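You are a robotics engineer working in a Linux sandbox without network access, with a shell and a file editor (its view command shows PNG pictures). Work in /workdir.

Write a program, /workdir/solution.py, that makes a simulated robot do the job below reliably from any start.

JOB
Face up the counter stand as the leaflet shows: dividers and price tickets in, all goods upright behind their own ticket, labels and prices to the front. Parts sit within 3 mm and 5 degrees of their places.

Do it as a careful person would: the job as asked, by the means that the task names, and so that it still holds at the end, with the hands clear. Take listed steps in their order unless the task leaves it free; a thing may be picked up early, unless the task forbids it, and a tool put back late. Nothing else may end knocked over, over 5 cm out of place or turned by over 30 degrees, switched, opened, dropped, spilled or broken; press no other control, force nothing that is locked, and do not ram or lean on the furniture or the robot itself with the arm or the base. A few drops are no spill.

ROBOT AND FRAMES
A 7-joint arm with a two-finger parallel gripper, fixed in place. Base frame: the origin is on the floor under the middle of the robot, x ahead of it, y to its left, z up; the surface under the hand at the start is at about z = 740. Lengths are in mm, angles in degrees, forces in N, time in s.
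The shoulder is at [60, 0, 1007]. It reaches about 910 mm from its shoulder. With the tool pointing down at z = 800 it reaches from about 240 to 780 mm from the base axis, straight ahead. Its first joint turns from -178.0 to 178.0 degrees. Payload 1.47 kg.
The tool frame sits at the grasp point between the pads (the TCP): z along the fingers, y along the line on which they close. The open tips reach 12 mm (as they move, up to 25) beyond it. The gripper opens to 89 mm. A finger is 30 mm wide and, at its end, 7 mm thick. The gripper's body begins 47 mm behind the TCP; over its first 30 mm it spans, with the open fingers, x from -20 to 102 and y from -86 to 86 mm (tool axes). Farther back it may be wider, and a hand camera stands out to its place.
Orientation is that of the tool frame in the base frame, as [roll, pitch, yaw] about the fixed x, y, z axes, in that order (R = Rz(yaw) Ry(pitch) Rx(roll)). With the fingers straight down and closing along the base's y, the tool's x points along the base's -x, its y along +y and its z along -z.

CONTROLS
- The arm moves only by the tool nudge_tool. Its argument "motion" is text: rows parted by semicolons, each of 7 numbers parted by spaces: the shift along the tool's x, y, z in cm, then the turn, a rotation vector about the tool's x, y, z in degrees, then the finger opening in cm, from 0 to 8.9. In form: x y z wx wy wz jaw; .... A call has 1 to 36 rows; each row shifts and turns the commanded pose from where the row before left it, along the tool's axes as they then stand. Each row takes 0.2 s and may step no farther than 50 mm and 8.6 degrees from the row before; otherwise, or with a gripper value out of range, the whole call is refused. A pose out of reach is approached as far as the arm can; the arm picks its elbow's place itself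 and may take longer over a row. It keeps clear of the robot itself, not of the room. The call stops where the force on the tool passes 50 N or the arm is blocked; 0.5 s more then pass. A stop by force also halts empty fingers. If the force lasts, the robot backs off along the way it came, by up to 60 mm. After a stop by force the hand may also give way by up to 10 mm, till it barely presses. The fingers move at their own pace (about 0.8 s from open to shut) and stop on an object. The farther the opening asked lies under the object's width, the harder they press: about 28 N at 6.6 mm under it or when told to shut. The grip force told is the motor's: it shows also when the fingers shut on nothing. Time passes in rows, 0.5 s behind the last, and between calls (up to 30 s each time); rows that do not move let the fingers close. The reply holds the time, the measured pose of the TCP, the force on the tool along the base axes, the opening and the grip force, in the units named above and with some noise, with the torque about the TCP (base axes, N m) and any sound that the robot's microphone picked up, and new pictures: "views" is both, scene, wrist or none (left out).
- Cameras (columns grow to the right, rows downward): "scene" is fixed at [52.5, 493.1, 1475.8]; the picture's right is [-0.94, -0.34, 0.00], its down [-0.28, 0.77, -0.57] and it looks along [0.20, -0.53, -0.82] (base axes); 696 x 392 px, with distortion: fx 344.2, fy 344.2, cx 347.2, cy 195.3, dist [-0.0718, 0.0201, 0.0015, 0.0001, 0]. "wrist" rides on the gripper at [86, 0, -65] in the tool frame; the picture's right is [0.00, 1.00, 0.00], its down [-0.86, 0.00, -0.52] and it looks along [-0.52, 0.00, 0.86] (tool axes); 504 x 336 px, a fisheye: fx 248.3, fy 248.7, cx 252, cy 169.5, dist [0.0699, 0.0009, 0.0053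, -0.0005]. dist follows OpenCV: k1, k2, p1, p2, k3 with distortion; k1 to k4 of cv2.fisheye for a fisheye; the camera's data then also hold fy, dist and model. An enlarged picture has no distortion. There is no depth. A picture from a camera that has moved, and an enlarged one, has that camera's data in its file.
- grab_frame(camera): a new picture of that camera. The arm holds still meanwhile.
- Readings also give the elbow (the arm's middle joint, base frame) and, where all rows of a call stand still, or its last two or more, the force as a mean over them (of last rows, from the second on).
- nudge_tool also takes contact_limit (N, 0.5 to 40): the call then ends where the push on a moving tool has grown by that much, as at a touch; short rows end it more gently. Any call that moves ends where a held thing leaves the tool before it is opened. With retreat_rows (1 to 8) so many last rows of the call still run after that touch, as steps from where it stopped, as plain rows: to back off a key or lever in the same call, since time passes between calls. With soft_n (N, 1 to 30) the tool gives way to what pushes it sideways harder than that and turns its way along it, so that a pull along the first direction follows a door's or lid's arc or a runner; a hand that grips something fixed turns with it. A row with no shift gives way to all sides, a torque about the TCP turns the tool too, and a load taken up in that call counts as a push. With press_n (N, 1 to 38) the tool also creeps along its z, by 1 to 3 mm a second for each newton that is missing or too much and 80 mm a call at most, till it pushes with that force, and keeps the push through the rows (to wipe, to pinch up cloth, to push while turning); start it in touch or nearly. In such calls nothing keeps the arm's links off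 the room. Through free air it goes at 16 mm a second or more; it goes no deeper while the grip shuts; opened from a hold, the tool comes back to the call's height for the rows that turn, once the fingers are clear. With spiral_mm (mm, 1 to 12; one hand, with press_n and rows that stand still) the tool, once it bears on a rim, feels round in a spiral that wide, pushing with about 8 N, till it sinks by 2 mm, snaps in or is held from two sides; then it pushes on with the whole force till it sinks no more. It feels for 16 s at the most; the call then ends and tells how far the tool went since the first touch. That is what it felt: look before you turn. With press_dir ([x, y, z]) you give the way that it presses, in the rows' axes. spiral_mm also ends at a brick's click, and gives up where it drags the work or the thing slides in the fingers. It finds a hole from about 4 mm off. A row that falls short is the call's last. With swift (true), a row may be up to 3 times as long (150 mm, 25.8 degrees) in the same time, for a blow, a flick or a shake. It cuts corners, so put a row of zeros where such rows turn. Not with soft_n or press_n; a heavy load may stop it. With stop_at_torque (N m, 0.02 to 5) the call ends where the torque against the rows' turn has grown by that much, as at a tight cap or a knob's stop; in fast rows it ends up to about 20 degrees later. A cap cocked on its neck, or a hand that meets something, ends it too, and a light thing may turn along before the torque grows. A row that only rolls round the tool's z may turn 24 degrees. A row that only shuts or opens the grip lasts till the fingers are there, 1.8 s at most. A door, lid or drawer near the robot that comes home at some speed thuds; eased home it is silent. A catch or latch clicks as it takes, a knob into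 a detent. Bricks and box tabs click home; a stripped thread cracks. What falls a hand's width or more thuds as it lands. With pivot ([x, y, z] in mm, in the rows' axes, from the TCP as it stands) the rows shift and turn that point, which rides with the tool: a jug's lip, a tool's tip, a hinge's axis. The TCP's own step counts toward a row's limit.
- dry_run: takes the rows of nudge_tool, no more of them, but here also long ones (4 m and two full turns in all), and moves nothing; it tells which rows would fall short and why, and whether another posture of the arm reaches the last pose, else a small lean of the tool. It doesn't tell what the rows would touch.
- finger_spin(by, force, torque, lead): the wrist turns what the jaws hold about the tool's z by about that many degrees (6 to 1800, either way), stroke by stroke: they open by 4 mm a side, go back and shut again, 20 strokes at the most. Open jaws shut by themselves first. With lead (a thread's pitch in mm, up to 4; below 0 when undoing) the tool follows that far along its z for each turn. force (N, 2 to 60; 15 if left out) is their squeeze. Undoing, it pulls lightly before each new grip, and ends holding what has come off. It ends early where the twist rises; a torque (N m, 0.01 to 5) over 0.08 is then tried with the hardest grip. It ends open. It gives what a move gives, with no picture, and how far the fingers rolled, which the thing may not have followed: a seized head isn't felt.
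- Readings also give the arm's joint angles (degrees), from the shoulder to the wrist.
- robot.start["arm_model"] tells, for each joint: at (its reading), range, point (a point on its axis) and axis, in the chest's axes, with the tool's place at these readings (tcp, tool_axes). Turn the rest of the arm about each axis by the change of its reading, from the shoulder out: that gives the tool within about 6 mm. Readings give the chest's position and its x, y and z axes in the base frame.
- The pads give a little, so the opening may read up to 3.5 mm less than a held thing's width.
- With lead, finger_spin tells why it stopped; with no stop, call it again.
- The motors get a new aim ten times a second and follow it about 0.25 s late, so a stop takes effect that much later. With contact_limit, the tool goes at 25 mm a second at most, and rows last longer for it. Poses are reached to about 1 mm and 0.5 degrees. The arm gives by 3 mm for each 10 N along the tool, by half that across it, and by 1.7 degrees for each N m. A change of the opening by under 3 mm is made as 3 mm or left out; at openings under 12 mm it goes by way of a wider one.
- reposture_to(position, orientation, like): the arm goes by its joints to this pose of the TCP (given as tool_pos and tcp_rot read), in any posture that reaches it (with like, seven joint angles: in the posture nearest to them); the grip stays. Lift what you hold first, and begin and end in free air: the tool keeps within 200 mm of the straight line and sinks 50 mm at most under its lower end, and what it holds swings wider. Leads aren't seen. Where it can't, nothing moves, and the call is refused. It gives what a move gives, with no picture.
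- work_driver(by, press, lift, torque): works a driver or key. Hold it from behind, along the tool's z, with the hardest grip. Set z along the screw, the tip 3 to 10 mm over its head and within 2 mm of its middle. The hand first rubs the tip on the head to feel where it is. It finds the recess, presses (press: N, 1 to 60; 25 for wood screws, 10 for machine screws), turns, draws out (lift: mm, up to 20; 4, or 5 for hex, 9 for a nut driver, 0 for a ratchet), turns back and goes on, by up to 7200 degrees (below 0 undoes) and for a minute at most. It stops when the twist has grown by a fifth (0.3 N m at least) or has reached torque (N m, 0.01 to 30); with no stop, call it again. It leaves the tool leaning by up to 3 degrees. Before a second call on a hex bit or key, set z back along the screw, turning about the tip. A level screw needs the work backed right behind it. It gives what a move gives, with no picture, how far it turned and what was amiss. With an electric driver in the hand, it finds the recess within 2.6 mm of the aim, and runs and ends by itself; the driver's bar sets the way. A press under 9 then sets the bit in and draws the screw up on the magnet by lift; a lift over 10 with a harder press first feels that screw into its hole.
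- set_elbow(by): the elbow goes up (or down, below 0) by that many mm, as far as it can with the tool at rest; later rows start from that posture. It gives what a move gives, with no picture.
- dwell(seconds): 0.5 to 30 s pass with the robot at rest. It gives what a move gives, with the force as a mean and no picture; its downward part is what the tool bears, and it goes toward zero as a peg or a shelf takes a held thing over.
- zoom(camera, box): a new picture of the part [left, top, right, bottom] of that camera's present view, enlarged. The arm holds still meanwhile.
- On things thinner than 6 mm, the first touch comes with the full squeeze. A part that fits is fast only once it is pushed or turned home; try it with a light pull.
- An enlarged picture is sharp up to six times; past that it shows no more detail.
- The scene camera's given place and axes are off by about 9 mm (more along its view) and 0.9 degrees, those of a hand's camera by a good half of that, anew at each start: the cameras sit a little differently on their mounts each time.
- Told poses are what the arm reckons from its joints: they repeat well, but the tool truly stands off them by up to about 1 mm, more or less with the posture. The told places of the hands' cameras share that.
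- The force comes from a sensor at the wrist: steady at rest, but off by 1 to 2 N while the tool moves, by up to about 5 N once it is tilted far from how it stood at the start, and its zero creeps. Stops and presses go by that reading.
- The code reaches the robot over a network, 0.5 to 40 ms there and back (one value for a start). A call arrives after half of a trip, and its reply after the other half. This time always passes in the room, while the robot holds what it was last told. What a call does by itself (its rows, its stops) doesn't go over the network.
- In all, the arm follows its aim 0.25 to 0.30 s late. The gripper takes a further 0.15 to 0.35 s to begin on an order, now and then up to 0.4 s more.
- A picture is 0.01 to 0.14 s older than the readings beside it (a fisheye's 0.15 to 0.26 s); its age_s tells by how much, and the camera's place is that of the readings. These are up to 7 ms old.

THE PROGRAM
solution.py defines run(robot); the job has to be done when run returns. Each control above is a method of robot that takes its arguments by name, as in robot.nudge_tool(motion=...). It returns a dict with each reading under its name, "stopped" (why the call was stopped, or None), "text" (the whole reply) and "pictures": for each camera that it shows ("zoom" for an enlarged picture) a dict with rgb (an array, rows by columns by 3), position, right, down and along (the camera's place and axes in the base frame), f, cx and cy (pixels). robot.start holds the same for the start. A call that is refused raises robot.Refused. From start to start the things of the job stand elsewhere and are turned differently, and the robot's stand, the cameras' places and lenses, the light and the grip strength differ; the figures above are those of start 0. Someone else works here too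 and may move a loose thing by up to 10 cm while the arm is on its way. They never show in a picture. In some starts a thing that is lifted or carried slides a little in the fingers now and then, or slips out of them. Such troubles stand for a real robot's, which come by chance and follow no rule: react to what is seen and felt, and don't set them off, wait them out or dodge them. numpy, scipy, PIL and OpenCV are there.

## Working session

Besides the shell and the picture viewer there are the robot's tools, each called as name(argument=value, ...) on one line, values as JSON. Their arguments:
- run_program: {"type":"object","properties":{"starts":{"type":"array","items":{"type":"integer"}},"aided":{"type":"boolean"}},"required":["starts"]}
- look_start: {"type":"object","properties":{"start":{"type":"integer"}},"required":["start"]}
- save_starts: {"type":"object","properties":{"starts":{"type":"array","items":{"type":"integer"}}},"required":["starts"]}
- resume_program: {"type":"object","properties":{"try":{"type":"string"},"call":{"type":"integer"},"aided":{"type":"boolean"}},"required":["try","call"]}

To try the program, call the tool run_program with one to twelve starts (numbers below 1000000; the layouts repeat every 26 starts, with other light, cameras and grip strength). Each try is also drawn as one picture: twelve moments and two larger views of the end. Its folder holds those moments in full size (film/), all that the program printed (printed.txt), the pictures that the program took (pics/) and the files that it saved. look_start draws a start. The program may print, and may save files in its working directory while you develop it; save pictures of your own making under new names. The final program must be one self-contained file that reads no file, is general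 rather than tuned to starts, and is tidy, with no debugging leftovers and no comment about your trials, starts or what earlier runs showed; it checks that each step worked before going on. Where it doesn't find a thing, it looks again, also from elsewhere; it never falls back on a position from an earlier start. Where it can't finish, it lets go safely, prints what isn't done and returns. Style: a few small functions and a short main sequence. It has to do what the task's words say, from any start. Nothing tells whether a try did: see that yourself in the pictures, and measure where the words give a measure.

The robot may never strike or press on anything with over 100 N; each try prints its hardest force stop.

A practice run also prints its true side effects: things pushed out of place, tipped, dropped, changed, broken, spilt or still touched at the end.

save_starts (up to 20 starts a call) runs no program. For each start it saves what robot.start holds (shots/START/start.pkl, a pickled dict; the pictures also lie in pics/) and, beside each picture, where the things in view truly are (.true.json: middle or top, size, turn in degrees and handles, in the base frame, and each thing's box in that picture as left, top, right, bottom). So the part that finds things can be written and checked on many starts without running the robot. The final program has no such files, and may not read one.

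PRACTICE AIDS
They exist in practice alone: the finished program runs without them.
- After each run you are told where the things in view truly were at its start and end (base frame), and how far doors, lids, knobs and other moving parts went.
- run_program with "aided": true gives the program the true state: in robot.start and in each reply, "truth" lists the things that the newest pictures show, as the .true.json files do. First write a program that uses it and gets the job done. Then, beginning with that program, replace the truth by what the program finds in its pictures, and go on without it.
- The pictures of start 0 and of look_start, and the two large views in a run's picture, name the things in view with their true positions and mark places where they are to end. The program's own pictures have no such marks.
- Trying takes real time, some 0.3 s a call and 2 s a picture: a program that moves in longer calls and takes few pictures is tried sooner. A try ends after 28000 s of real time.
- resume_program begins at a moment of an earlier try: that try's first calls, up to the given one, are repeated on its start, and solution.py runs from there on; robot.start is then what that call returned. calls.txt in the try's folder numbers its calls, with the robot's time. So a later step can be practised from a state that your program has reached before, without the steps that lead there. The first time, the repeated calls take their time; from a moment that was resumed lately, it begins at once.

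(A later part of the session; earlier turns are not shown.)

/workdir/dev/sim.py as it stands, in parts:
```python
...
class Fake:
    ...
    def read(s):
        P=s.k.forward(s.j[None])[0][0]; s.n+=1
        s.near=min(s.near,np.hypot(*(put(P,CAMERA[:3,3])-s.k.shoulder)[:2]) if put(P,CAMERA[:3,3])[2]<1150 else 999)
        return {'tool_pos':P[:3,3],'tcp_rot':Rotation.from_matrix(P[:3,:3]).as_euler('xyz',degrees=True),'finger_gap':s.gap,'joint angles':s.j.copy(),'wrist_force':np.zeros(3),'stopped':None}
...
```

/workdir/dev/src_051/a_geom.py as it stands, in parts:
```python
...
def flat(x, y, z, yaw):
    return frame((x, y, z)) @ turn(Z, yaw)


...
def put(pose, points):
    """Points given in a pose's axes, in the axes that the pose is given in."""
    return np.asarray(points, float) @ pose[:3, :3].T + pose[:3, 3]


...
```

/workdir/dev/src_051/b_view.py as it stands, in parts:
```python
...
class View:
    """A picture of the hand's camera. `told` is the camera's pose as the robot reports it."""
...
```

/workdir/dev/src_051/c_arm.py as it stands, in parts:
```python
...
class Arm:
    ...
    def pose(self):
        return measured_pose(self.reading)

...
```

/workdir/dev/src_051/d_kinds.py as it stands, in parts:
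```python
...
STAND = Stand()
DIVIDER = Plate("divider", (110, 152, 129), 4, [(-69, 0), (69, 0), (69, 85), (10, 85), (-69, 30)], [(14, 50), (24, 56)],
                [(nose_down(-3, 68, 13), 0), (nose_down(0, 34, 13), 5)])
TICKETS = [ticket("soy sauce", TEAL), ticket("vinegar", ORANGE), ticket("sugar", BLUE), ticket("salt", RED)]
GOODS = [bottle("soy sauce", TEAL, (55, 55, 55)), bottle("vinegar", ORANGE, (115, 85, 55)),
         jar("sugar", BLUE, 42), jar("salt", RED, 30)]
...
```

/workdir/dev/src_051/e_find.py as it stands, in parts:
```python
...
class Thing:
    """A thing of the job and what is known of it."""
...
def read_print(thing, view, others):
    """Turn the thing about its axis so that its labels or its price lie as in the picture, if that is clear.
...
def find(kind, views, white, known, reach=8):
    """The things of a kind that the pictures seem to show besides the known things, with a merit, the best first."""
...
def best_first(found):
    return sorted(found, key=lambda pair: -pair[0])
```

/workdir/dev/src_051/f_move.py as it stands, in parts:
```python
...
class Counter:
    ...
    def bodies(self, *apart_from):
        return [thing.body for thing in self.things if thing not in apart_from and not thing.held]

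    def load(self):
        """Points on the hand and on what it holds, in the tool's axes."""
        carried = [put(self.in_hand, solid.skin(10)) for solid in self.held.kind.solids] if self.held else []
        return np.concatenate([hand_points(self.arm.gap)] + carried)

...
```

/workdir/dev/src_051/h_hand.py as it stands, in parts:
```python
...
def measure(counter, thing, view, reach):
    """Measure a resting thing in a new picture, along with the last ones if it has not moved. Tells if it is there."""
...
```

```bash
cd /workdir/dev; for f in mk.sh rec.py spy.py evf.py xr.py xu.py xc.py xd.py loc.py t_loc.py dl.py ed.py; do echo "=== $f"; cat $f; done
```

```text
=== mk.sh
cd /workdir; cat dev/src/*.py dev/rec.py dev/spy.py dev/evf.py dev/xr.py dev/${1:-x9}.py > solution.py; python -m pyflakes solution.py 2>/dev/null | head; python -c "import ast;ast.parse(open('solution.py').read())"; date
=== rec.py
import pickle, time, traceback
class Rec:
    """development wrapper: records pictures and truth"""
    def __init__(s,robot):
        s.r=robot; s.start=robot.start; s.Refused=robot.Refused; s.log=[]; s.last=robot.start; s.tag=''; s.n=0; s.truth={}; s.tr=[]; s.t0=time.time()
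        s.note(robot.start)
    def note(s,r):
        if 'finger_gap' in r: s.last=r
        tr=r.get('truth')
        if tr is not None: tr=tr['things'] if isinstance(tr,dict) else tr; s.tr=tr
        for k,p in r.get('pictures',{}).items():
            p=dict(p); p.update(tag=s.tag,truth=tr,gap=s.last['finger_gap'],cam=k,call=s.n,clock=s.last['clock']); s.log.append(p)
    def __getattr__(s,name):
        f=getattr(s.r,name)
        def call(**kw):
            r=f(**kw); s.n+=1; s.note(r)
            if r.get('stopped') and 'changed by as much' not in r['stopped']: say('STOP',name,r['stopped'][:150])
            for l in r['text'].split('\n'):
                if 'sound' in l.lower() or 'heard' in l.lower(): say('SOUND',l[:150])
            return r
        return call
    def save(s):
        import cv2
        for p in s.log:
            if 'rgb' in p: p['jpg']=cv2.imencode('.png',p.pop('rgb'))[1]
        pickle.dump(s.log,open('log.pkl','wb'))
=== spy.py
# development only: logs what the program measures beside the truth
_LOG=open('log.txt','w'); _C=[None]; _R=[None]
np.set_printoptions(precision=1,suppress=True,linewidth=200)
def say(*a): print(f'{_R[0].last["clock"]:6.0f} #{_R[0].n:<4d} p{len(_R[0].log)-1:<4d}',*a,file=_LOG,flush=True)
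def _centre(th):
    P=np.concatenate([s.hull.points for s in th.kind.solids]); return put(th.pose,(P.min(0)+P.max(0))/2)
def _vs(th):
    T=[t for t in getattr(_R[0],'tr',[]) if all(x in t['name'] for x in th.kind.name.split())]
    if not T: return ''
    t=min(T,key=lambda t:np.linalg.norm(_centre(th)-t['centre'])); yaw=t['yaw']-90*('ticket' in th.kind.name)
    d=(_centre(th)-t['centre'])@turn(Z,yaw)[:3,:3]
    return f"err {d} yaw {wrap(heading(th.pose[:3,0])-yaw):.1f} tilt {np.degrees(np.arccos(min(1,th.pose[2,2]))):.1f}/{t['tilt']}"
_sup=[]
def _wrap(name,after):
    f=globals()[name]
    def g(*a,**k):
        if name not in ('best_pose',): _sup.clear()
        if name in ('measure','measure_stand','measure_held'): _snap(name,a,k)
        try: r=f(*a,**k)
        except Trouble as t:
            if name!='best_pose': say('!!',name,t,_s())
            raise
        after(r,*a); return r
    globals()[name]=g
_vi=View.__init__
def _init(s,*a): _vi(s,*a); s.n=len(_R[0].log)-1
View.__init__=_init
def _snap(name,a,k):
    c=a[0]; things=c.things+[x for x in a if isinstance(x,Thing) and x not in c.things]; args=[('thing',things.index(x)) if isinstance(x,Thing) else ('view',x.n) if isinstance(x,View) else x for x in a[1:]]
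    _R[0].log[-1].setdefault('calls',[]).append(dict(name=name,args=args,kw=k,in_hand=c.in_hand,tool=c.arm.pose,joints=c.arm.joints,spots=list(c.spots),taken_from=c.held and (c.held.taken_from[0],None),
        things=[(t.kind.name,t.pose.copy(),t.faced,t.held,PLACES.index(t.place) if t.place else None,[v.n for v in t.views]) for t in things]))
def _note(th): _R[0].log[-1].setdefault('fits',[]).append((th.kind.name,th.pose.copy(),th.held,th.faced))
def _s(): return ' '.join(f'{x:.2f}' for x in _sup)
_wrap('best_pose',lambda r,*a:_sup.append(r[1]))
_wrap('measure',lambda r,c,th,*a:(say('  measure',th.kind.name,r,_s(),'faced'*th.faced,_vs(th)),_note(th)))
_wrap('measure_stand',lambda r,c,*a:(say('  stand',_s(),_vs(c.stand)),_note(c.stand)))
_mv=[None]
def _held(r,c,*a):
    th=c.held or _mv[1]; say('  held',_s(),'gap',_R[0].last['finger_gap'],'slid',step_between(np.eye(4),c.in_hand@_mv[0].grip),_vs(th)); _note(th)
_wrap('measure_held',_held)
def _plan(r,c,th,place): _mv[:]=[r,th]; say('PLAN',place.name,'direct' if r.place else 'stage' if r.goal[2,2]>.8 else 'TURN','lean',round(np.degrees(np.arccos(min(1,-r.grip[2,2])))),'side',round(heading(r.grip[:3,0])),'tipz',round(put(r.grip,tip_reach(r.width)*Z)[2]))
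_wrap('plan',_plan)
_wrap('lower',lambda r,arm,tool,*a:say('  lower',round(r,1),'off',(arm.pose[:3,3]-tool[:3,3])@tool[:3,:3],step_between(tool,arm.pose)[3:],'F',arm.force,(arm.reading['stopped'] or '')[:60]))
def _sits(r,c,th,place,*a):
    if th.place: say('SITS',place.name,r,step_between(c.stand.pose@place.pose,th.pose))
_wrap('sits',_sits)
def _fromtruth(counter,kinds,views):
    T=[]
    for p in _R[0].log:
        for t in p['truth'] or []:
            if not any(t['name']==u['name'] and np.linalg.norm(np.subtract(t['centre'],u['centre']))<10 for u in T): T.append(t)
    for kind in kinds:
        for t in T:
            if all(x in t['name'] for x in kind.name.split()):
                P=np.concatenate([s.hull.points for s in kind.solids]); R=turn(Z,t['yaw']-90*('ticket' in kind.name)) if isinstance(kind,Plate) else np.eye(4)
                if t['tilt']>45: R=turn(Z,t['yaw'])@turn(X,90)
                counter.things.append(Thing(kind,frame(np.add(t['centre'],(2,-2,0)))@R@frame(-(P.min(0)+P.max(0))/2)))

for _n in ('take','leave','inspect'): _wrap(_n,lambda *a:None)
_wrap('search',lambda r,c,kind,*a:say('SEARCHED',kind.name,[(t.middle.round(),t.upright) for t in c.of_kind(kind)]))
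for _n in ('put_back','search_stand','look_over'): _wrap(_n,lambda r,*a,n=_n:say(n.upper(),r and [p.name for p in PLACES if p not in r]))
def _surveyed(r,c):
    _R[0].log[0]['mount']=c.arm.mount; _R[0].log[0]['white']=c.white; _R[0].log[0]['start']={k:v for k,v in _R[0].start.items() if k!='pictures'}
    say('SURVEY',len(r)); _R[0].log[0]['survey']=[(t.kind.name,t.pose.copy()) for t in r]
_wrap('survey',_surveyed)
=== evf.py
def _eval(T):
    S=next(t for t in T if 'stand' in t['name']); best=None
    for dy in np.arange(-.5,.51,.1):
        P=flat(*S['centre'][:2],740,S['yaw']+dy); rows=[]
        for pl in PLACES:
            C=np.concatenate([s.hull.points for s in pl.kind.solids]); g=put(P@pl.pose,(C.min(0)+C.max(0))/2)
            ts=[t for t in T if all(x in t['name'] for x in pl.kind.name.split())]
            if not ts: rows.append((999,0,pl.name)); continue
            t=min(ts,key=lambda t:np.linalg.norm(g-t['centre'])); rows.append((np.linalg.norm(g-t['centre']),max(abs(wrap(t['yaw']-S['yaw']-dy)),t.get('tilt',0)),pl.name))
        c=sum(min(r[0],4)**2 for r in rows)
        if best is None or c<best[0]: best=c,rows
    rows=best[1]
    return f"EVAL worst {max(r[0] for r in rows):.1f} mm {max(r[1] for r in rows):.1f} deg; "+', '.join(f'{n} {d:.1f}/{a:.0f}' for d,a,n in rows if d>2.2 or a>3.5)
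=== xr.py
# restores the state of a logged moment (development only)
KN={k.name:k for k in [STAND,DIVIDER]+TICKETS+GOODS}
def restore(robot,path,i,start):
    L=pickle.load(open(path,'rb')); s=L[i]['calls'][-1]
    if 'pictures' not in robot.start or 'wrist' not in robot.start['pictures']: robot.start['pictures']=robot.grab_frame(camera='wrist')['pictures']
    c=Counter(robot); c.arm.mount=L[0]['mount']; c.in_hand=s['in_hand']
    c.arm.kinematics=Kinematics(L[0].get('start') or pickle.load(open(f'/workdir/shots/{start}/start.pkl','rb'))); c.white=L[0].get('white',c.white)
    c.spots=list(s.get('spots',[])); robot.log[0].update({k:L[0][k] for k in ('mount','white','start') if k in L[0]})
    for name,pose,faced,held,pl,_ in s['things']:
        t=Thing(KN[name],pose); t.faced,t.held,t.place=faced,held,PLACES[pl] if pl is not None else None; c.things.append(t)
    c.stand=c.things[0]; c.home=c.stand.pose
    for t,x in zip(c.things,s['things']): t.views=[c.arm.wide]*bool(x[5] and t.place)
    if c.held: c.arm.jaw=0; c.held.taken_from=s.get('taken_from')
    return c
=== xu.py
_run=run
def run(robot):
    robot=Rec(robot); _R[0]=robot
    try:
        _run(robot)
        if robot.tr: print(_eval(robot.tr)); say(_eval(robot.tr))
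    except Exception: print(traceback.format_exc()[-700:])
    robot.save()
=== xc.py
WHAT=Good
PLACES_ALL=list(PLACES)
_travel=Counter.travel; _seen=set(); _rng=[None]
def _dropping(c,goal):
    th=c.held; arm=c.arm
    if _rng[0] is None and th: _rng[0]=np.random.default_rng(int(abs(c.stand.pose[0,3])*1000))
    if th and th.upright and id(th) not in _seen and not th.disturbed and len(_seen)<6:
        rng=_rng[0]; _seen.add(id(th)); _keep.append(th)
        if rng.random()<0.55:
            low=th.corners(0)[:,2].min()-TABLE; g=raised(arm.pose,max(rng.uniform(90,175)-low,1)); arm.glide(g,stride=12)
            side=rng.uniform(10,60); g=frame(side*toward(heading(c.stand.middle-th.middle)))@g
            if WHAT is Good: g=frame(g[:3,3])@turn(toward(rng.uniform(0,360)),14)@frame(axes=g[:3,:3])
            arm.glide(g); arm.set_jaw(arm.gap+4); arm.send([np.zeros(6)]*3); arm.set_jaw(0)
            say('!! DROP',th.kind.name); raise Trouble('dropped '+th.kind.name)
    _travel(c,goal)
_keep=[]
Counter.travel=_dropping
_fill=fill
def fill(c,place):
    return _fill(c,place) if isinstance(place.kind,WHAT) else True
def run(robot):
    counter=Counter(robot); attempt(survey,counter); undone=[p for p in PLACES if isinstance(p.kind,WHAT)]
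    for _ in range(2):
        undone=[p for p in sorted(undone, key=lambda place: (place.rank, -counter.distance(place))) if not fill(counter,p)]
    print('undone',[p.name for p in undone]); counter.go_and_look(counter.stand.middle,heading(-counter.stand.pose[:3,1]),330); counter.arm.snap()
_run=run
def run(robot):
    robot=Rec(robot); _R[0]=robot
    try: _run(robot)
    except Exception: print(traceback.format_exc()[-700:])
    robot.save()
=== xd.py
# data set: drops plates along their natural way, then takes close pictures round the true place
_R0=None
def run(robot):
    c=Counter(robot); attempt(survey,c); arm=c.arm; rng=np.random.default_rng(int(abs(c.stand.pose[0,3])*1000)); _R[0].log[0]['drops']=[]
    for place in [PLACES[0],PLACES[1]]+PLACES[3:7]:
        try:
            th=choose(c,place); inspect(c,th); mv=plan(c,th,place); take(c,th,mv)
            a=arm.pose; low=th.corners(0)[:,2].min()-TABLE; mode=rng.random()
            g=raised(a,max(rng.uniform(70,175)-low,1) if mode<0.3 else 175-low); arm.glide(g,stride=12)
            if mode>0.3:
                b=c.stand.pose@place.pose@inverse(c.in_hand); b[2,3]=g[2,3]; arm.glide(g@small(step_between(g,b)*rng.uniform(0.05,1)))
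            arm.set_jaw(arm.gap+4); th.held=False; c.things.remove(th); arm.set_jaw(OPEN)
            first=len(_R[0].log); look_round(c,arm.pose[:3,3]*(1,1,0)+(TABLE+30)*Z,190,(0,130,-130))
            T=[t for t in _R[0].tr if all(x in t['name'] for x in th.kind.name.split())]
            T=[t for t in T if all(np.linalg.norm(_centre(o)-t['centre'])>8 for o in c.of_kind(th.kind))]
            if not T: print(place.name,'gone'); continue
            t=T[0]; print(place.name,round(mode,1),t['centre'],t['yaw'],t['tilt'])
            m=np.add(t['centre'],rng.normal(0,6,3)); r=60 if th.kind.price else 105; way=t['yaw']+90*bool(th.kind.price)
            for side in (20,170,-40,140):
                c.go_and_look(m,way+side,230,15); arm.snap(m+grid(*[(-r,r)]*2,(-r/2,r/2)))
            _R[0].log[0]['drops'].append((th.kind.name,first,t,[(o.kind.name,o.pose) for o in c.things]))
        except Trouble as t:
            print(place.name,t)
            if c.held: attempt(put_back,c)
_run=run
def run(robot):
    robot=Rec(robot); _R[0]=robot
    try: _run(robot)
    except Exception: print(traceback.format_exc()[-700:])
    robot.save()
=== loc.py
def coverage(kind, poses, maps):
    """For each pose of a plate, how much of its colour the pictures show on it, less what they show of others."""
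    points, total = put_each(poses, kind.plain), 0
    heights = points[..., 2] - TABLE
    shown = (heights > RACK) | (np.abs(poses[:, 2, :1]) > 0.5)
    for view, image in maps:
        square = np.abs((unit(view.eye - points.mean(1)) * poses[:, :3, 0]).sum(1)) + 0.05
        total += square * (np.nan_to_num(sample(image, view.pixels(points))[..., 0] - 0.4) * shown).mean(1)
    return total / len(maps) + 0.02 * np.minimum(heights.min(1), 0)


def tumble(kind, middle, maps, chance):
    """A pose near a point, turned any way, at which a plate best covers its colour in the pictures."""
    turns, spots = Rotation.random(3000, random_state=chance), middle + chance.normal(0, 12, (3000, 3))
    for size in 14 * 0.7 ** np.arange(8):
        poses = np.tile(np.eye(4), (len(spots), 1, 1))
        poses[:, :3, :3], poses[:, :3, 3] = turns.as_matrix(), spots - turns.apply(kind.middle)
        order = np.argsort(-coverage(kind, poses, maps))
        kept, steps = np.repeat(order[:60], 20), chance.normal(0, size, (1200, 6))
        turns, spots = Rotation.from_rotvec(steps[:, 3:], degrees=True) * turns[kept], spots[kept] + steps[:, :3] / 2
    return poses[order[0]]
=== t_loc.py
from dl import *
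exec(open('loc.py').read())
KN={k.name:k for k in [STAND,DIVIDER]+TICKETS+GOODS}
for k in TICKETS+[DIVIDER]:
    st=4 if k.price else 9; P=grid([0],np.arange(-69+st/2,69,st) if not k.price else np.arange(-24,25,4),np.arange(st/2,85,st)); P=P[k.solids[0].depth(P)<-1.4]
    if k.price: P=P[(np.abs(P[:,1])>17)|(np.abs(P[:,2]-19)>9)]
    k.plain=P
def centre(th):
    P=np.concatenate([s.hull.points for s in th.kind.solids]); return put(th.pose,(P.min(0)+P.max(0))/2)
def cases():
    for s in (260,261,265,266,267):
        L=load(52,s)
        for name,first,t,others in L[0]['drops']:
            t2=[u for u in L[first+6]['truth'] or [] if u['name']==t['name'] and np.linalg.norm(np.subtract(u['centre'],t['centre']))<15]
            yield f'{s}/{first}',KN[name],[View(L[i],L[0]['mount'],89) for i in range(first+3,first+7)],(t2 or [t])[0],[Thing(KN[n],p) for n,p in others],L[0]['white']
    for s,k,ps in ((262,1,(73,74,75,76)),(263,0,(47,52,53,54))):
        L=load(51,s); t=next(t for t in L[ps[0]]['truth'] if TICKETS[k].name[:4] in t['name'] and 'ticket' in t['name'])
        yield str(s),TICKETS[k],[View(L[i],L[0]['mount'],round(L[i]['gap'])) for i in ps],t,[Thing(KN[x[0]],x[1]) for x in L[ps[0]]['calls'][0]['things'] if x[0]!=TICKETS[k].name],L[0]['white']
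if __name__=='__main__':
  rng=np.random.default_rng(0); ims=[]; lab=[]
  for tag,kind,V,t,known,white in cases():
    t0=time.time()
    alike = [thing.body for thing in known if unit(chroma(thing.kind.colour)) @ unit(chroma(kind.colour)) > 0.9 and thing.kind is not STAND]
    maps=[(v,colour_map(v,kind,white,alike)[...,3:]) for v in V]; mid=np.add(t['centre'],rng.normal(0,7,3)); R=[]
    for _ in range(3):
        th=Thing(kind,tumble(kind,mid,maps,rng)); cov=coverage(kind,th.pose[None],maps)[0]
        sup=fit(th,V,[k.body for k in known],frame(th.middle,th.pose[:3,:3]),(4,4,4,5,5,5)); R.append((sup,cov,th))
    print(f"{tag:7s} {kind.name[:7]:7s} tilt {t['tilt']:3d}",' | '.join(f'{c:.2f} {s:.2f} d{np.linalg.norm(centre(th)-t["centre"]):4.1f} t{np.degrees(np.arccos(th.pose[2,2])):3.0f}' for s,c,th in R),f'{time.time()-t0:.0f}s',flush=True)
    th=max(R,key=lambda r:r[0])[2]; ims.append(cv2.resize(draw(V[0],put(th.pose,kind.solids[0].rims[:,:3])),(300,300),interpolation=cv2.INTER_AREA)); lab.append(tag)
  mont(ims,5,'a.png',1,lab)
=== dl.py
import glob,pickle,sys,os,time,json
for _f in sorted(glob.glob('/workdir/dev/src/*.py')):
    exec(compile(open(_f).read(),_f,'exec'))
from mont import mont,load,bgr
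np.set_printoptions(precision=2,suppress=True,linewidth=170)
def draw(v,P,col=(0,0,255),im=None,k=2):
    if im is None:
        im=np.clip(v.rgb[...,::-1]*235/np.percentile(v.rgb,99),0,255).astype(np.uint8)
        im=cv2.resize(im,None,fx=k,fy=k,interpolation=cv2.INTER_CUBIC)
    if len(P):
        uv=v.pixels(P) if P.shape[1]==3 else P
        for u in uv:
            if np.abs(u).max()<5000: cv2.circle(im,tuple(int(round(((c+.5)*k-.5)*16)) for c in u),18,col,-1,cv2.LINE_AA,4)
    return im
_vi=View.__init__
def _init(self,p,m,g): _vi(self,p,m,g); self.rgb=p['rgb'].astype(np.float32)
View.__init__=_init
=== ed.py
def sub(p,a,b):
    p='/workdir/dev/'+p; s=open(p).read(); assert a in s,(p,a); open(p,'w').write(s.replace(a,b))
def between(p,a,b,new):
    p='/workdir/dev/'+p; s=open(p).read(); i=s.index(a); j=s.index(b,i) if b else len(s); open(p,'w').write(s[:i]+new+s[j:])
```

```bash
cd /workdir; cat dev/src/*.py > solution.py; grep -n "vinegar ticket\|!!" runs/051_start262/log.txt | head -50; cat dev/t_v.py; cat dev/t_yaw.py | head -40
```

```text
3:   102 #52   p14   !! plan the place is out of reach 
4:   110 #58   p15   !! measure_stand the stand is not where it was 0.07
5:   117 #63   p16   !! measure_stand the stand is not where it was 0.26
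9:   148 #84   p21   !! plan the place is out of reach 
92:   526 #322  p64     measure vinegar ticket True 0.78  err [ 0.1 -0.3 -0.1] yaw -179.8 tilt 0.0/0
93:   533 #328  p65     measure vinegar ticket True 1.00 0.81  err [ 0.4 -0.3 -0.5] yaw -179.7 tilt 0.0/0
94:   533 #328  p65     measure vinegar ticket True 0.77 0.82 faced err [ 0.4 -0.3 -0.5] yaw 0.3 tilt 0.0/0
95:   533 #328  p65   PLAN vinegar ticket direct lean 0 side -90 tipz 21
96:   540 #334  p66     measure vinegar ticket True 0.78 0.87 faced err [ 0.4 -0.4 -0.6] yaw 0.0 tilt 0.0/0
102:   554 #342  p68   !! leave a move was stopped: stopped in row 14: the held thing left the tool; the commanded pose is now the measured one 
103:   584 #361  p72     measure vinegar ticket True 0.68 0.80 0.80  err [5.2 1.9 0.3] yaw -3.0 tilt 4.9/12
104:   584 #361  p72     measure vinegar ticket True 0.77 0.76 0.78 faced err [5.2 1.9 0.3] yaw -2.9 tilt 4.9/12
105:   584 #361  p72   SEARCHED vinegar ticket [(array([351., 344., 764.]), np.True_)]
106:   586 #363  p73     measure vinegar ticket True 0.83 0.71 0.78  err [4.9 2.2 0.3] yaw -2.7 tilt 4.9/12
107:   592 #367  p74     measure vinegar ticket True 0.54 1.00 1.00 0.44 0.73 0.77  err [ 2.8  0.5 -0.6] yaw 0.2 tilt 6.8/12
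108:   597 #371  p75     measure vinegar ticket True 0.61 1.00 1.00 0.63 0.70 0.77  err [ 2.9  0.4 -1.3] yaw 0.5 tilt 7.6/12
109:   603 #375  p76     measure vinegar ticket True 0.73 0.88 0.90 0.64 0.77 0.82  err [ 1.6 -0.2 -0.8] yaw -0.0 tilt 10.2/12
110:   603 #375  p76   !! inspect the vinegar ticket is not where it was 0.73 0.88 0.90 0.64 0.77 0.82
111:   642 #400  p80     measure vinegar ticket False 0.28 0.11 0.11  err [ 0.5 73.6 -0. ] yaw 179.7 tilt 0.0/12
112:   651 #406  p81     measure vinegar ticket True 0.32 0.47 0.52  err [  2.9  69.3 -12.1] yaw -179.5 tilt 0.7/12
113:   651 #406  p81     measure vinegar ticket True 0.63 0.63 0.63 faced err [  2.9  69.3 -12.1] yaw 0.5 tilt 0.7/12
114:   651 #406  p81   SEARCHED vinegar ticket [(array([400., 298., 752.]), np.True_)]
115:   664 #414  p82     measure vinegar ticket True 0.64 0.68 0.68  err [  3.8  75.3 -12.1] yaw 0.5 tilt 0.7/12
116:   664 #414  p82     measure vinegar ticket True 0.64 0.64 0.64 faced err [  3.8  75.3 -12.1] yaw 0.5 tilt 0.7/12
117:   664 #414  p82   PLAN vinegar ticket direct lean 0 side 90 tipz 21
118:   674 #421  p83     measure vinegar ticket True 0.87 0.89 0.89 0.39 0.62 0.61 faced err [ -0.3  74.3 -19.8] yaw 1.5 tilt 2.7/12
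120:   678 #422  p83   !! take the fingers met something at the vinegar ticket 
121:   685 #428  p84     measure vinegar ticket True 0.54 0.73 0.73  err [  2.7  74.5 -14.8] yaw 3.1 tilt 5.0/12
122:   685 #428  p84     measure vinegar ticket True 0.71 0.71 0.71 faced err [  2.7  74.6 -14.8] yaw 3.1 tilt 5.0/12
123:   685 #428  p84   PLAN vinegar ticket direct lean 10 side -90 tipz 23
124:   697 #436  p85     measure vinegar ticket True 0.79 0.80 0.81 0.42 0.75 0.80 faced err [ -0.2  77.3 -20.3] yaw -0.5 tilt 3.2/12
126:   700 #437  p85   !! take the fingers met something at the vinegar ticket 
127:   707 #443  p86     measure vinegar ticket True 1.00 0.00 0.00  err [  0.   73.2 -20.3] yaw -0.3 tilt 3.2/12
128:   707 #443  p86     measure vinegar ticket True 0.95 0.95 0.95 faced err [  0.   73.2 -20.3] yaw -0.3 tilt 3.2/12
129:   707 #443  p86   !! plan no grip takes the vinegar ticket to its place 
130:   709 #445  p87     measure vinegar ticket True 1.00 0.00 0.00  err [ -0.1  72.8 -20.3] yaw -0.4 tilt 3.2/12
131:   709 #445  p87     measure vinegar ticket True 1.00 0.00 0.00 faced err [ -0.1  72.8 -20.3] yaw -0.4 tilt 3.2/12
132:   709 #445  p87   !! plan no grip takes the vinegar ticket to its place 
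133:   726 #455  p88     measure vinegar ticket True 0.94 0.94 0.00  err [  0.1  74.5 -20.3] yaw -0.5 tilt 3.2/12
134:   726 #455  p88     measure vinegar ticket True 0.94 0.94 0.94 faced err [  0.1  74.5 -20.3] yaw -0.5 tilt 3.2/12
135:   726 #455  p88   !! plan no grip takes the vinegar ticket to its place 
136:   727 #457  p89     measure vinegar ticket True 1.00 0.00 0.00  err [  0.2  74.9 -20.3] yaw -0.4 tilt 3.2/12
137:   727 #457  p89     measure vinegar ticket True 1.00 1.00 1.00 faced err [  0.2  74.9 -20.2] yaw -0.4 tilt 3.2/12
138:   727 #457  p89   !! plan no grip takes the vinegar ticket to its place 
139:   732 #462  p90     measure vinegar ticket True 1.00 0.00 0.00  err [  0.4  74.2 -20.2] yaw -0.4 tilt 3.2/12
140:   732 #462  p90     measure vinegar ticket True 1.00 1.00 0.00 faced err [  0.4  74.2 -20.3] yaw -0.4 tilt 3.2/12
141:   732 #462  p90   !! plan no grip takes the vinegar ticket to its place 
142:   734 #464  p91     measure vinegar ticket False 0.37 0.00 0.00  err [  0.4  74.2 -20.3] yaw -0.4 tilt 3.2/12
143:   741 #470  p92     measure vinegar ticket True 1.00 0.14 0.14  err [ -3.9  75.3 -20.3] yaw 0.6 tilt 3.2/12
144:   741 #470  p92     measure vinegar ticket True 1.00 1.00 1.00 faced err [ -3.9  75.3 -20.3] yaw -179.4 tilt 3.2/12
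from dl import *
ims=[];lab=[];cache={}
for s,i in eval(sys.argv[2]):
    if s not in cache: cache[s]=load(int(sys.argv[1]),s)
    ims.append(bgr(cache[s][i])); lab.append(f'{s}/{i}')
mont(ims,int(sys.argv[3]),'a.png',float(sys.argv[4]),lab)
from t_held import *
def restore(L,i,k=0):
    s=L[i]['calls'][k]; M=L[0]['mount']
    class C(Counter):
        def __init__(s): pass
    c=C(); c.things=[]; c.in_hand=s['in_hand']; c.spots=[]
    class A: pass
    c.arm=A(); c.arm.pose=s['tool']
    V=lambda n:View(L[n],M,round(L[n]['gap']))
    for name,pose,faced,held,pl,vs_ in s['things']:
        t=Thing(KN[name],pose.copy()); t.faced,t.held,t.place=faced,held,PLACES[pl] if pl is not None else None; t.vn=vs_; c.things.append(t)
    c.stand=c.things[0]
    args=[c.things[a[1]] if isinstance(a,tuple) and a[0]=='thing' else V(a[1]) if isinstance(a,tuple) and a[0]=='view' else a for a in s['args']]
    return c,s['name'],args,s['kw']
def truth_of(th,T):
    T=[t for t in T if all(x in t['name'] for x in th.kind.name.split())]
    return min(T,key=lambda t:np.linalg.norm(centre(th)-t['centre']))
def unwrap(th,v):
    a,z=np.meshgrid(np.arange(-180,180,0.5)-90,np.arange(100,10,-0.25)); P=(th.kind.radius*toward(a)+z[...,None]*Z)
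    W=put(th.pose,P); ok=(unit(v.eye-W)*(toward(a)@th.pose[:3,:3].T)).sum(-1)>0.1
    im=sample(v.rgb,v.pixels(W))*ok[...,None]
    return np.clip(im[...,::-1]*235/np.percentile(v.rgb,99),0,255).astype(np.uint8)
if __name__=='__main__':
    L=load(24,30); ims=[]; lab=[]
    for i in range(len(L)):
        if 'calls' in L[i] and L[i]['calls'][0]['name']=='measure':
            c,name,args,kw=restore(L,i); th=args[0]
            if isinstance(th.kind,Good) and th.place and len(ims)<9:
                t=truth_of(th,L[i]['truth']); f=[x for x in L[i]['fits'] if x[0]==th.kind.name][-1][1]
                th.pose=flat(*f[:3,3],t['yaw']); ims.append(unwrap(th,args[1])); lab.append(i)
    mont(ims,3,'/workdir/dev/a.png',0.85,lab)
```

View /workdir/dev/a.png

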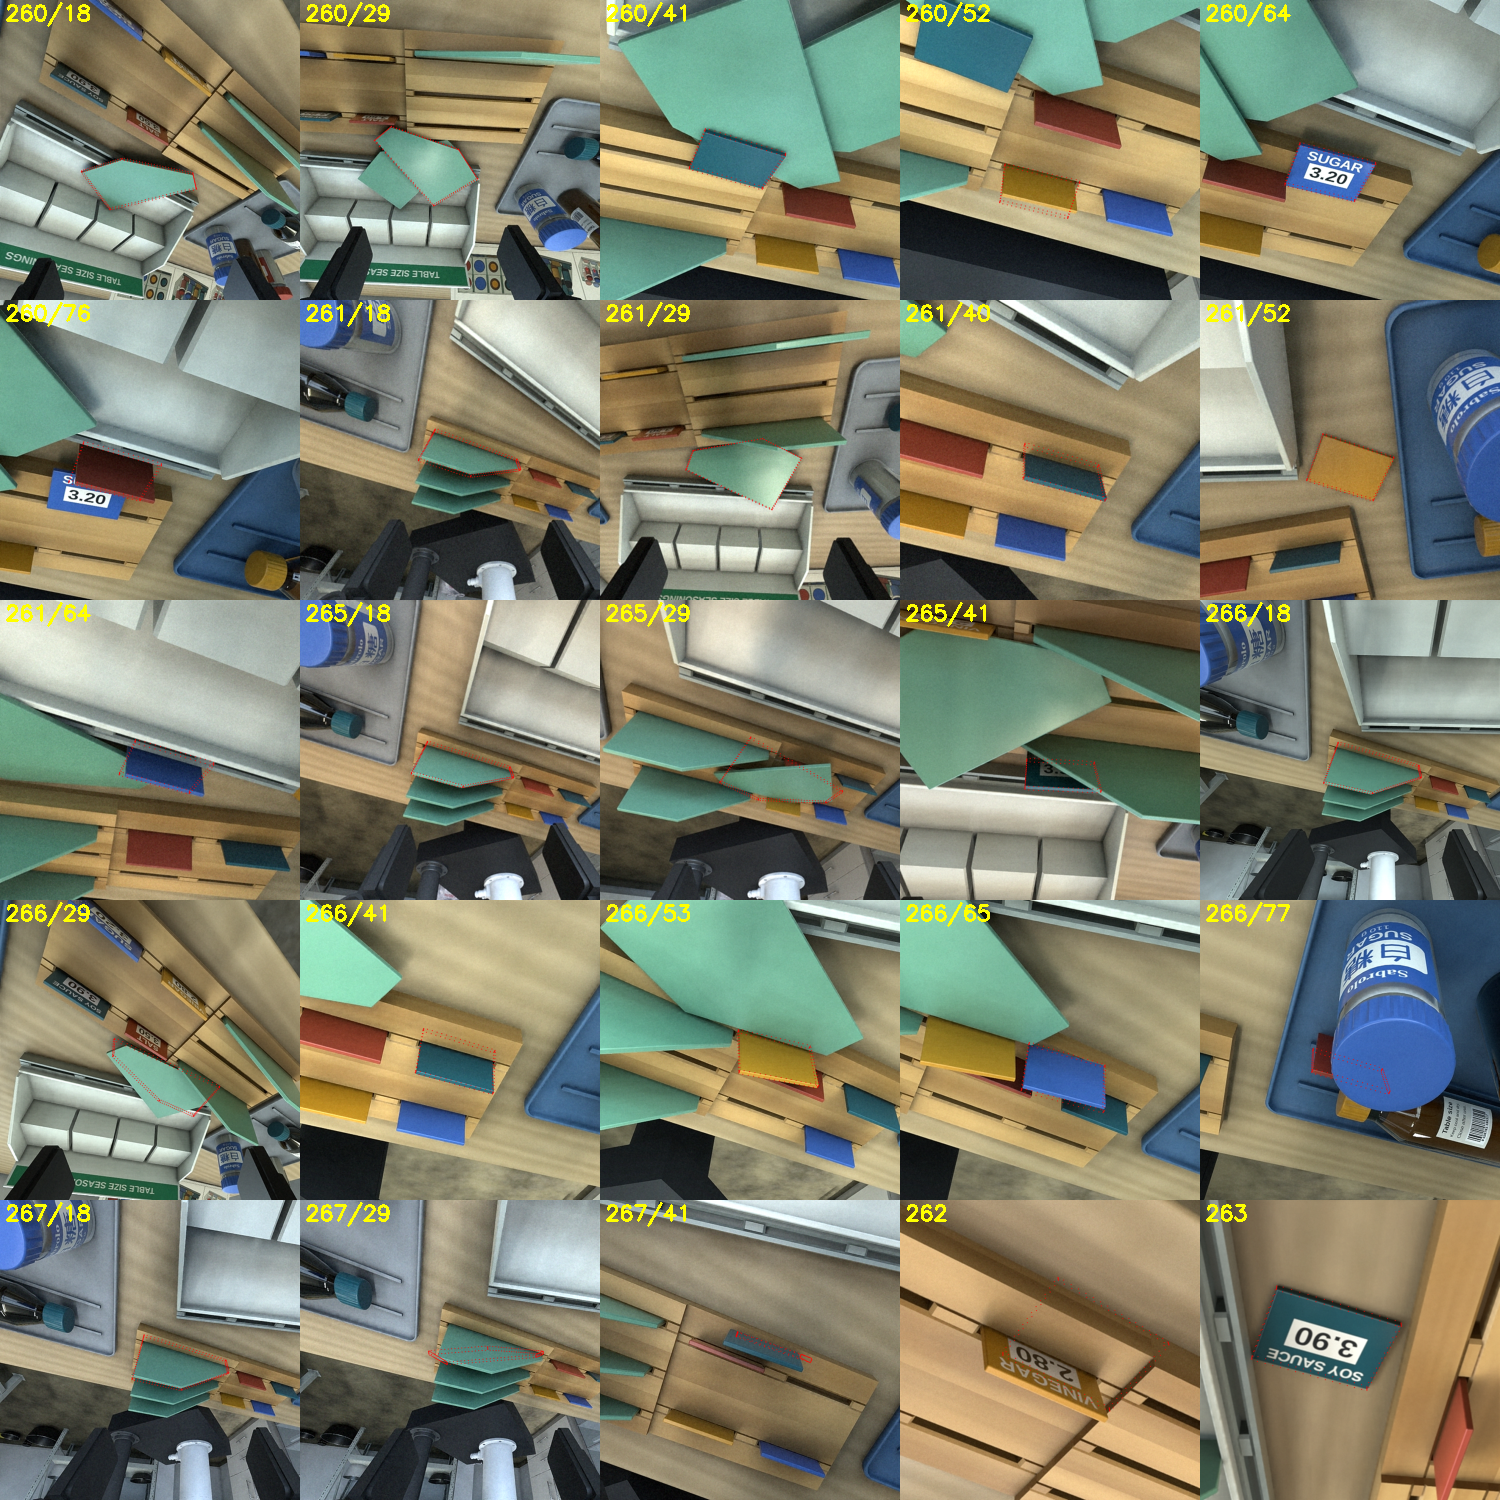

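```bash
cd /workdir/dev; cat > t_ins.py <<'EOF'
from dl import *
KN={k.name:k for k in [STAND,DIVIDER]+TICKETS+GOODS}
def centre(th):
    P=np.concatenate([s.hull.points for s in th.kind.solids]); return put(th.pose,(P.min(0)+P.max(0))/2)
def cases():
    for s in (260,261,265,266,267):
        L=load(52,s); V=lambda r:[View(L[i],L[0]['mount'],round(L[i]['gap'])) for i in r]
        for name,first,t,others in L[0]['drops']:
            t2=[u for u in L[first+6]['truth'] or [] if u['name']==t['name'] and np.linalg.norm(np.subtract(u['centre'],t['centre']))<15]
            yield f'{s}/{first}',KN[name],V(range(first,first+3)),V(range(first+3,first+7)),(t2 or [t])[0],[Thing(KN[n],p) for n,p in others],L[0]['white']
    for s,k,ws,ps in ((262,1,(69,70,71),(73,74,75,76)),(263,0,(44,45,46),(47,52,53,54))):
        L=load(51,s); V=lambda r:[View(L[i],L[0]['mount'],round(L[i]['gap'])) for i in r]; t=next(t for t in L[ps[0]]['truth'] if TICKETS[k].name[:4] in t['name'] and 'ticket' in t['name'])
        yield str(s),TICKETS[k],V(ws),V(ps),t,[Thing(KN[x[0]],x[1]) for x in L[ps[0]]['calls'][0]['things'] if x[0]!=TICKETS[k].name],L[0]['white']
class C(Counter):
    def __init__(s,things): s.things=things; s.stand=things[0]
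def tilt(th): return np.degrees(np.arccos(min(1,th.pose[2,2])))
if __name__=='__main__':
  out=[]
  for tag,kind,W,V,t,known,white in cases():
    found = best_first(pair for some in [W] + [[view] for view in W] for pair in find(kind, some, white, known))
    out.append((tag,[(m,th.pose) for m,th in found]))
    print(tag,kind.name[:7],t['centre'],t['yaw'],t['tilt'],' | '.join(f'{m:.2f} d{np.linalg.norm(centre(th)-t["centre"]):.0f}' for m,th in found[:6]),flush=True)
  pickle.dump(out,open('found.pkl','wb'))
EOF
export OMP_NUM_THREADS=1 OPENBLAS_NUM_THREADS=1; time python t_ins.py; grep -n "measure.*\(ticket\|divider\).*tilt [0-9.]*/\([4-9]\|[1-9][0-9]\)" ../runs/0[345]*/log.txt | grep -v "052_\|start262\|start263" | awk -F: '{print $1}' | uniq -c
```

```text
260/18 divider [434.0, 149.0, 766.0] -178.0 90 
260/29 divider [415.0, 181.0, 767.0] 168.0 96 
260/41 soy sau [383.0, 175.0, 766.0] -89.0 101 0.12 d26 | 0.12 d26 | 0.07 d7 | 0.07 d7
260/52 vinegar [307.0, 102.0, 764.0] -86.0 0 0.28 d2 | 0.28 d2 | 0.24 d3 | 0.24 d3 | 0.22 d84 | 0.22 d84
260/64 sugar t [385.0, 55.0, 757.0] -84.0 90 0.26 d239 | 0.26 d239 | 0.24 d312 | 0.24 d312 | 0.24 d115 | 0.23 d312
260/76 salt ti [420.0, 46.0, 759.0] -87.0 0 0.32 d6 | 0.32 d6 | 0.29 d6 | 0.29 d6 | 0.28 d6 | 0.28 d6
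261/18 divider [173.0, 420.0, 787.0] 47.0 0 0.38 d1 | 0.34 d1 | 0.28 d1 | 0.19 d16 | 0.17 d4 | 0.16 d15
261/29 divider [230.0, 439.0, 751.0] -129.0 104 0.36 d70 | 0.35 d69 | 0.21 d70 | 0.19 d70 | 0.18 d74 | 0.17 d63
261/40 soy sau [312.0, 286.0, 764.0] -43.0 12 0.08 d175 | 0.07 d175 | 0.07 d176 | 0.07 d176 | 0.07 d216 | 0.06 d217
261/52 vinegar [380.0, 295.0, 741.0] -75.0 90 0.21 d210 | 0.21 d210 | 0.18 d167 | 0.18 d167 | 0.14 d291 | 0.13 d173
261/64 sugar t [298.0, 398.0, 759.0] -53.0 0 0.38 d6 | 0.36 d5 | 0.36 d6 | 0.34 d5 | 0.24 d5 | 0.24 d5
265/18 divider [147.0, 456.0, 787.0] 47.0 0 0.39 d2 | 0.26 d0 | 0.22 d15 | 0.21 d49 | 0.19 d3 | 0.18 d15
265/29 divider [190.0, 364.0, 772.0] 48.0 105 0.25 d104 | 0.23 d92 | 0.21 d104 | 0.18 d83 | 0.17 d145 | 0.13 d120
265/41 soy sau [185.0, 443.0, 780.0] 143.0 180 0.31 d18 | 0.30 d18 | 0.23 d17 | 0.19 d16 | 0.19 d16 | 0.15 d20
266/18 divider [283.0, 447.0, 787.0] 45.0 0 0.37 d1 | 0.28 d1 | 0.20 d7 | 0.16 d1 | 0.15 d8 | 0.14 d7
266/29 divider [355.0, 427.0, 764.0] -116.0 92 0.35 d78 | 0.27 d76 | 0.21 d78 | 0.21 d100 | 0.16 d68 | 0.15 d106
266/41 soy sau [415.0, 306.0, 764.0] -45.0 0 0.27 d1 | 0.27 d1 | 0.08 d1 | 0.08 d1 | 0.06 d159 | 0.06 d159
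266/53 vinegar [360.0, 383.0, 778.0] -36.0 7 0.30 d16 | 0.28 d14 | 0.27 d15 | 0.25 d17 | 0.25 d17 | 0.25 d16
266/65 sugar t [406.0, 345.0, 775.0] -35.0 0 0.34 d13 | 0.32 d13 | 0.32 d12 | 0.32 d12 | 0.30 d13 | 0.29 d13
266/77 salt ti [525.0, 251.0, 763.0] -44.0 0 0.48 d1 | 0.47 d1 | 0.32 d1 | 0.32 d1 | 0.32 d1 | 0.32 d1
267/18 divider [213.0, 376.0, 787.0] 45.0 0 0.42 d2 | 0.27 d1 | 0.23 d28 | 0.21 d2 | 0.18 d18 | 0.12 d41
267/29 divider [188.0, 351.0, 787.0] 46.0 0 0.35 d3 | 0.30 d35 | 0.26 d2 | 0.23 d35 | 0.21 d18 | 0.20 d4
267/41 soy sau [325.0, 294.0, 775.0] -40.0 0 0.31 d13 | 0.31 d13 | 0.13 d11 | 0.13 d11 | 0.10 d13 | 0.10 d13
262 vinegar [353.0, 349.0, 764.0] -45.0 12 0.21 d5 | 0.21 d5 | 0.20 d9 | 0.15 d155 | 0.15 d155 | 0.14 d95
263 soy sau [283.0, 386.0, 741.0] 28.0 90 0.11 d50 | 0.11 d50 | 0.07 d32 | 0.07 d32 | 0.07 d50 | 0.07 d50
     26 ../runs/030_start31/log.txt
     54 ../runs/032_start61/log.txt
      2 ../runs/039_start73/log.txt
      8 ../runs/039_start78/log.txt
     22 ../runs/042_start2/log.txt
      6 ../runs/044_start1/log.txt
      5 ../runs/048_start213/log.txt
real	1m3.517s
user	1m2.704s
sys	0m0.904s
```

```bash
cd /workdir/dev; cat > t_in2.py <<'EOF'
from t_ins import *
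import dl
F=dict(pickle.load(open('found.pkl','rb')))
if len(sys.argv)>1: exec(open(sys.argv[1]).read(),dl.__dict__); globals().update({k:v for k,v in dl.__dict__.items() if not k.startswith('__')})
def err(th,t): return f"d{np.linalg.norm(centre(th)-t['centre']):4.1f} t{tilt(th):2.0f}"
for tag,kind,W,V,t,known,white in cases():
    if t['tilt']>45: continue
    c=C(known); starts=[p for m,p in F[tag] if np.linalg.norm(centre(Thing(kind,p))-t['centre'])<25][:1]
    if t['tilt']==12: starts.append(flat(t['centre'][0],t['centre'][1],745,t['yaw']-90))
    for p in starts:
      for order in ((0,1,2,3),(1,0,3,2)):
        th=Thing(kind,p); th.disturbed=True; line=f"{tag:7s} {kind.name[:5]} z{t['centre'][2]:.0f} t{t['tilt']:2d} {err(th,t)} >"; t0=time.time()
        for k in order:
            v=V[k]; ok=measure(c,th,v,8)
            if ok:
                read_print(th,v,c.bodies(th))
                if th.faced and kind.price: measure(c,th,v,2)
            line+=f" {'+' if ok else '-'}{'F' if th.faced else ' '}{err(th,t)} |"
        print(line,f'{time.time()-t0:.0f}s',flush=True)
EOF
export OMP_NUM_THREADS=1 OPENBLAS_NUM_THREADS=1; time python t_in2.py
```

```text
260/52  vineg z764 t 0 d 2.1 t 0 > + d 1.9 t 0 | +Fd 1.9 t 0 | +Fd 1.7 t 0 | +Fd 9.7 t 2 | 1s
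260/52  vineg z764 t 0 d 2.1 t 0 > +Fd 1.8 t 0 | +Fd 1.9 t 0 | +Fd 1.6 t 0 | +Fd 1.7 t 0 | 2s
260/76  salt  z759 t 0 d 6.2 t 0 > + d 8.2 t 0 | +Fd 2.2 t 0 | +Fd 2.1 t 0 | +Fd 2.0 t 0 | 2s
260/76  salt  z759 t 0 d 6.2 t 0 > +Fd 2.8 t 2 | +Fd 2.4 t 1 | +Fd 2.4 t 1 | +Fd 2.2 t 1 | 2s
261/18  divid z787 t 0 d 1.3 t 0 > + d 0.8 t 0 | + d 0.4 t 1 | + d 0.4 t 1 | + d 0.4 t 1 | 1s
261/18  divid z787 t 0 d 1.3 t 0 > + d 5.6 t 2 | + d 0.4 t 1 | + d 0.4 t 1 | + d 0.4 t 1 | 1s
261/40  soy s z764 t12 d 0.0 t 0 > + d 4.4 t 0 | +Fd 1.5 t 8 | +Fd 1.4 t 8 | +Fd 1.3 t 8 | 2s
261/40  soy s z764 t12 d 0.0 t 0 > +Fd 5.3 t 4 | +Fd 1.3 t 8 | +Fd 1.1 t 8 | +Fd 1.1 t 8 | 2s
261/64  sugar z759 t 0 d 6.4 t 0 > + d 1.4 t 2 | +Fd 0.6 t 2 | +Fd 1.0 t 2 | +Fd 1.3 t 2 | 2s
261/64  sugar z759 t 0 d 6.4 t 0 > +Fd 2.5 t 1 | +Fd 1.2 t 1 | +Fd 1.1 t 0 | +Fd 1.2 t 0 | 2s
265/18  divid z787 t 0 d 1.5 t 0 > + d 0.5 t 0 | + d 0.8 t 1 | + d 0.9 t 1 | + d 0.9 t 1 | 1s
265/18  divid z787 t 0 d 1.5 t 0 > + d 5.9 t 2 | + d 7.7 t 2 | + d 1.2 t 2 | + d 1.3 t 2 | 1s
266/18  divid z787 t 0 d 1.5 t 0 > + d 0.6 t 0 | + d 0.8 t 0 | + d 1.4 t 1 | + d 1.4 t 1 | 1s
266/18  divid z787 t 0 d 1.5 t 0 > + d 1.2 t 0 | + d 0.8 t 0 | + d 8.7 t 3 | + d 1.4 t 1 | 1s
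266/41  soy s z764 t 0 d 1.4 t 0 > + d 2.9 t 3 | + d 2.4 t 3 | + d 0.2 t 3 | +Fd 0.4 t 3 | 1s
266/41  soy s z764 t 0 d 1.4 t 0 > +Fd 0.8 t 0 | +Fd 1.1 t 0 | +Fd 1.2 t 0 | +Fd 1.1 t 0 | 2s
266/53  vineg z778 t 7 d16.3 t 0 > + d 7.2 t 7 | + d 1.5 t 8 | + d 1.8 t 8 | +Fd 8.2 t 6 | 1s
266/53  vineg z778 t 7 d16.3 t 0 > + d 2.7 t 7 | + d 2.2 t 7 | +Fd 0.4 t 7 | +Fd 0.7 t 7 | 2s
266/65  sugar z775 t 0 d12.6 t 0 > + d 1.3 t 6 | +Fd 1.2 t 6 | +Fd 0.7 t 0 | +Fd 0.6 t 0 | 2s
266/65  sugar z775 t 0 d12.6 t 0 > +Fd 3.4 t 0 | +Fd 2.9 t 0 | +Fd 0.8 t 0 | +Fd 0.6 t 0 | 2s
266/77  salt  z763 t 0 d 1.2 t 0 > + d 2.5 t 0 | +Fd 2.0 t 2 | +Fd 1.7 t 2 | +Fd 1.8 t 2 | 2s
266/77  salt  z763 t 0 d 1.2 t 0 > +Fd 4.6 t 3 | +Fd 4.4 t 3 | +Fd 1.7 t 1 | +Fd 1.2 t 1 | 2s
267/18  divid z787 t 0 d 2.4 t 0 > + d 2.0 t 0 | + d 2.2 t 0 | + d 2.1 t 1 | + d 2.1 t 1 | 1s
267/18  divid z787 t 0 d 2.4 t 0 > + d 3.4 t 2 | + d 3.3 t 2 | + d10.9 t 4 | + d 2.1 t 1 | 1s
267/29  divid z787 t 0 d 3.2 t 0 > + d 2.6 t 1 | + d 2.7 t 1 | + d 2.8 t 1 | + d 2.7 t 1 | 1s
267/29  divid z787 t 0 d 3.2 t 0 > + d 1.6 t 7 | + d 1.6 t 7 | + d 1.4 t 7 | + d 2.7 t 2 | 1s
267/41  soy s z775 t 0 d12.6 t 0 > + d 3.6 t 1 | + d 3.4 t 1 | + d 3.4 t 1 | + d 3.3 t 1 | 1s
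267/41  soy s z775 t 0 d12.6 t 0 > + d 2.7 t 2 | + d 2.3 t 2 | + d 2.1 t 2 | + d 2.1 t 2 | 1s
262     vineg z764 t12 d 4.9 t 0 > + d 5.3 t 0 | + d 5.1 t 0 | + d 4.3 t 3 | + d 4.1 t 3 | 1s
262     vineg z764 t12 d 4.9 t 0 > + d 3.8 t 7 | +Fd 2.1 t 9 | +Fd 1.1 t12 | +Fd 1.1 t12 | 2s
262     vineg z764 t12 d 0.0 t 0 > + d 5.7 t 0 | + d 5.2 t 0 | + d 4.3 t 3 | + d 4.1 t 3 | 1s
262     vineg z764 t12 d 0.0 t 0 > + d 3.6 t 8 | +Fd 2.0 t 9 | +Fd 1.1 t12 | +Fd 1.0 t12 | 2s
real	0m52.039s
user	0m51.553s
sys	0m0.464s
```

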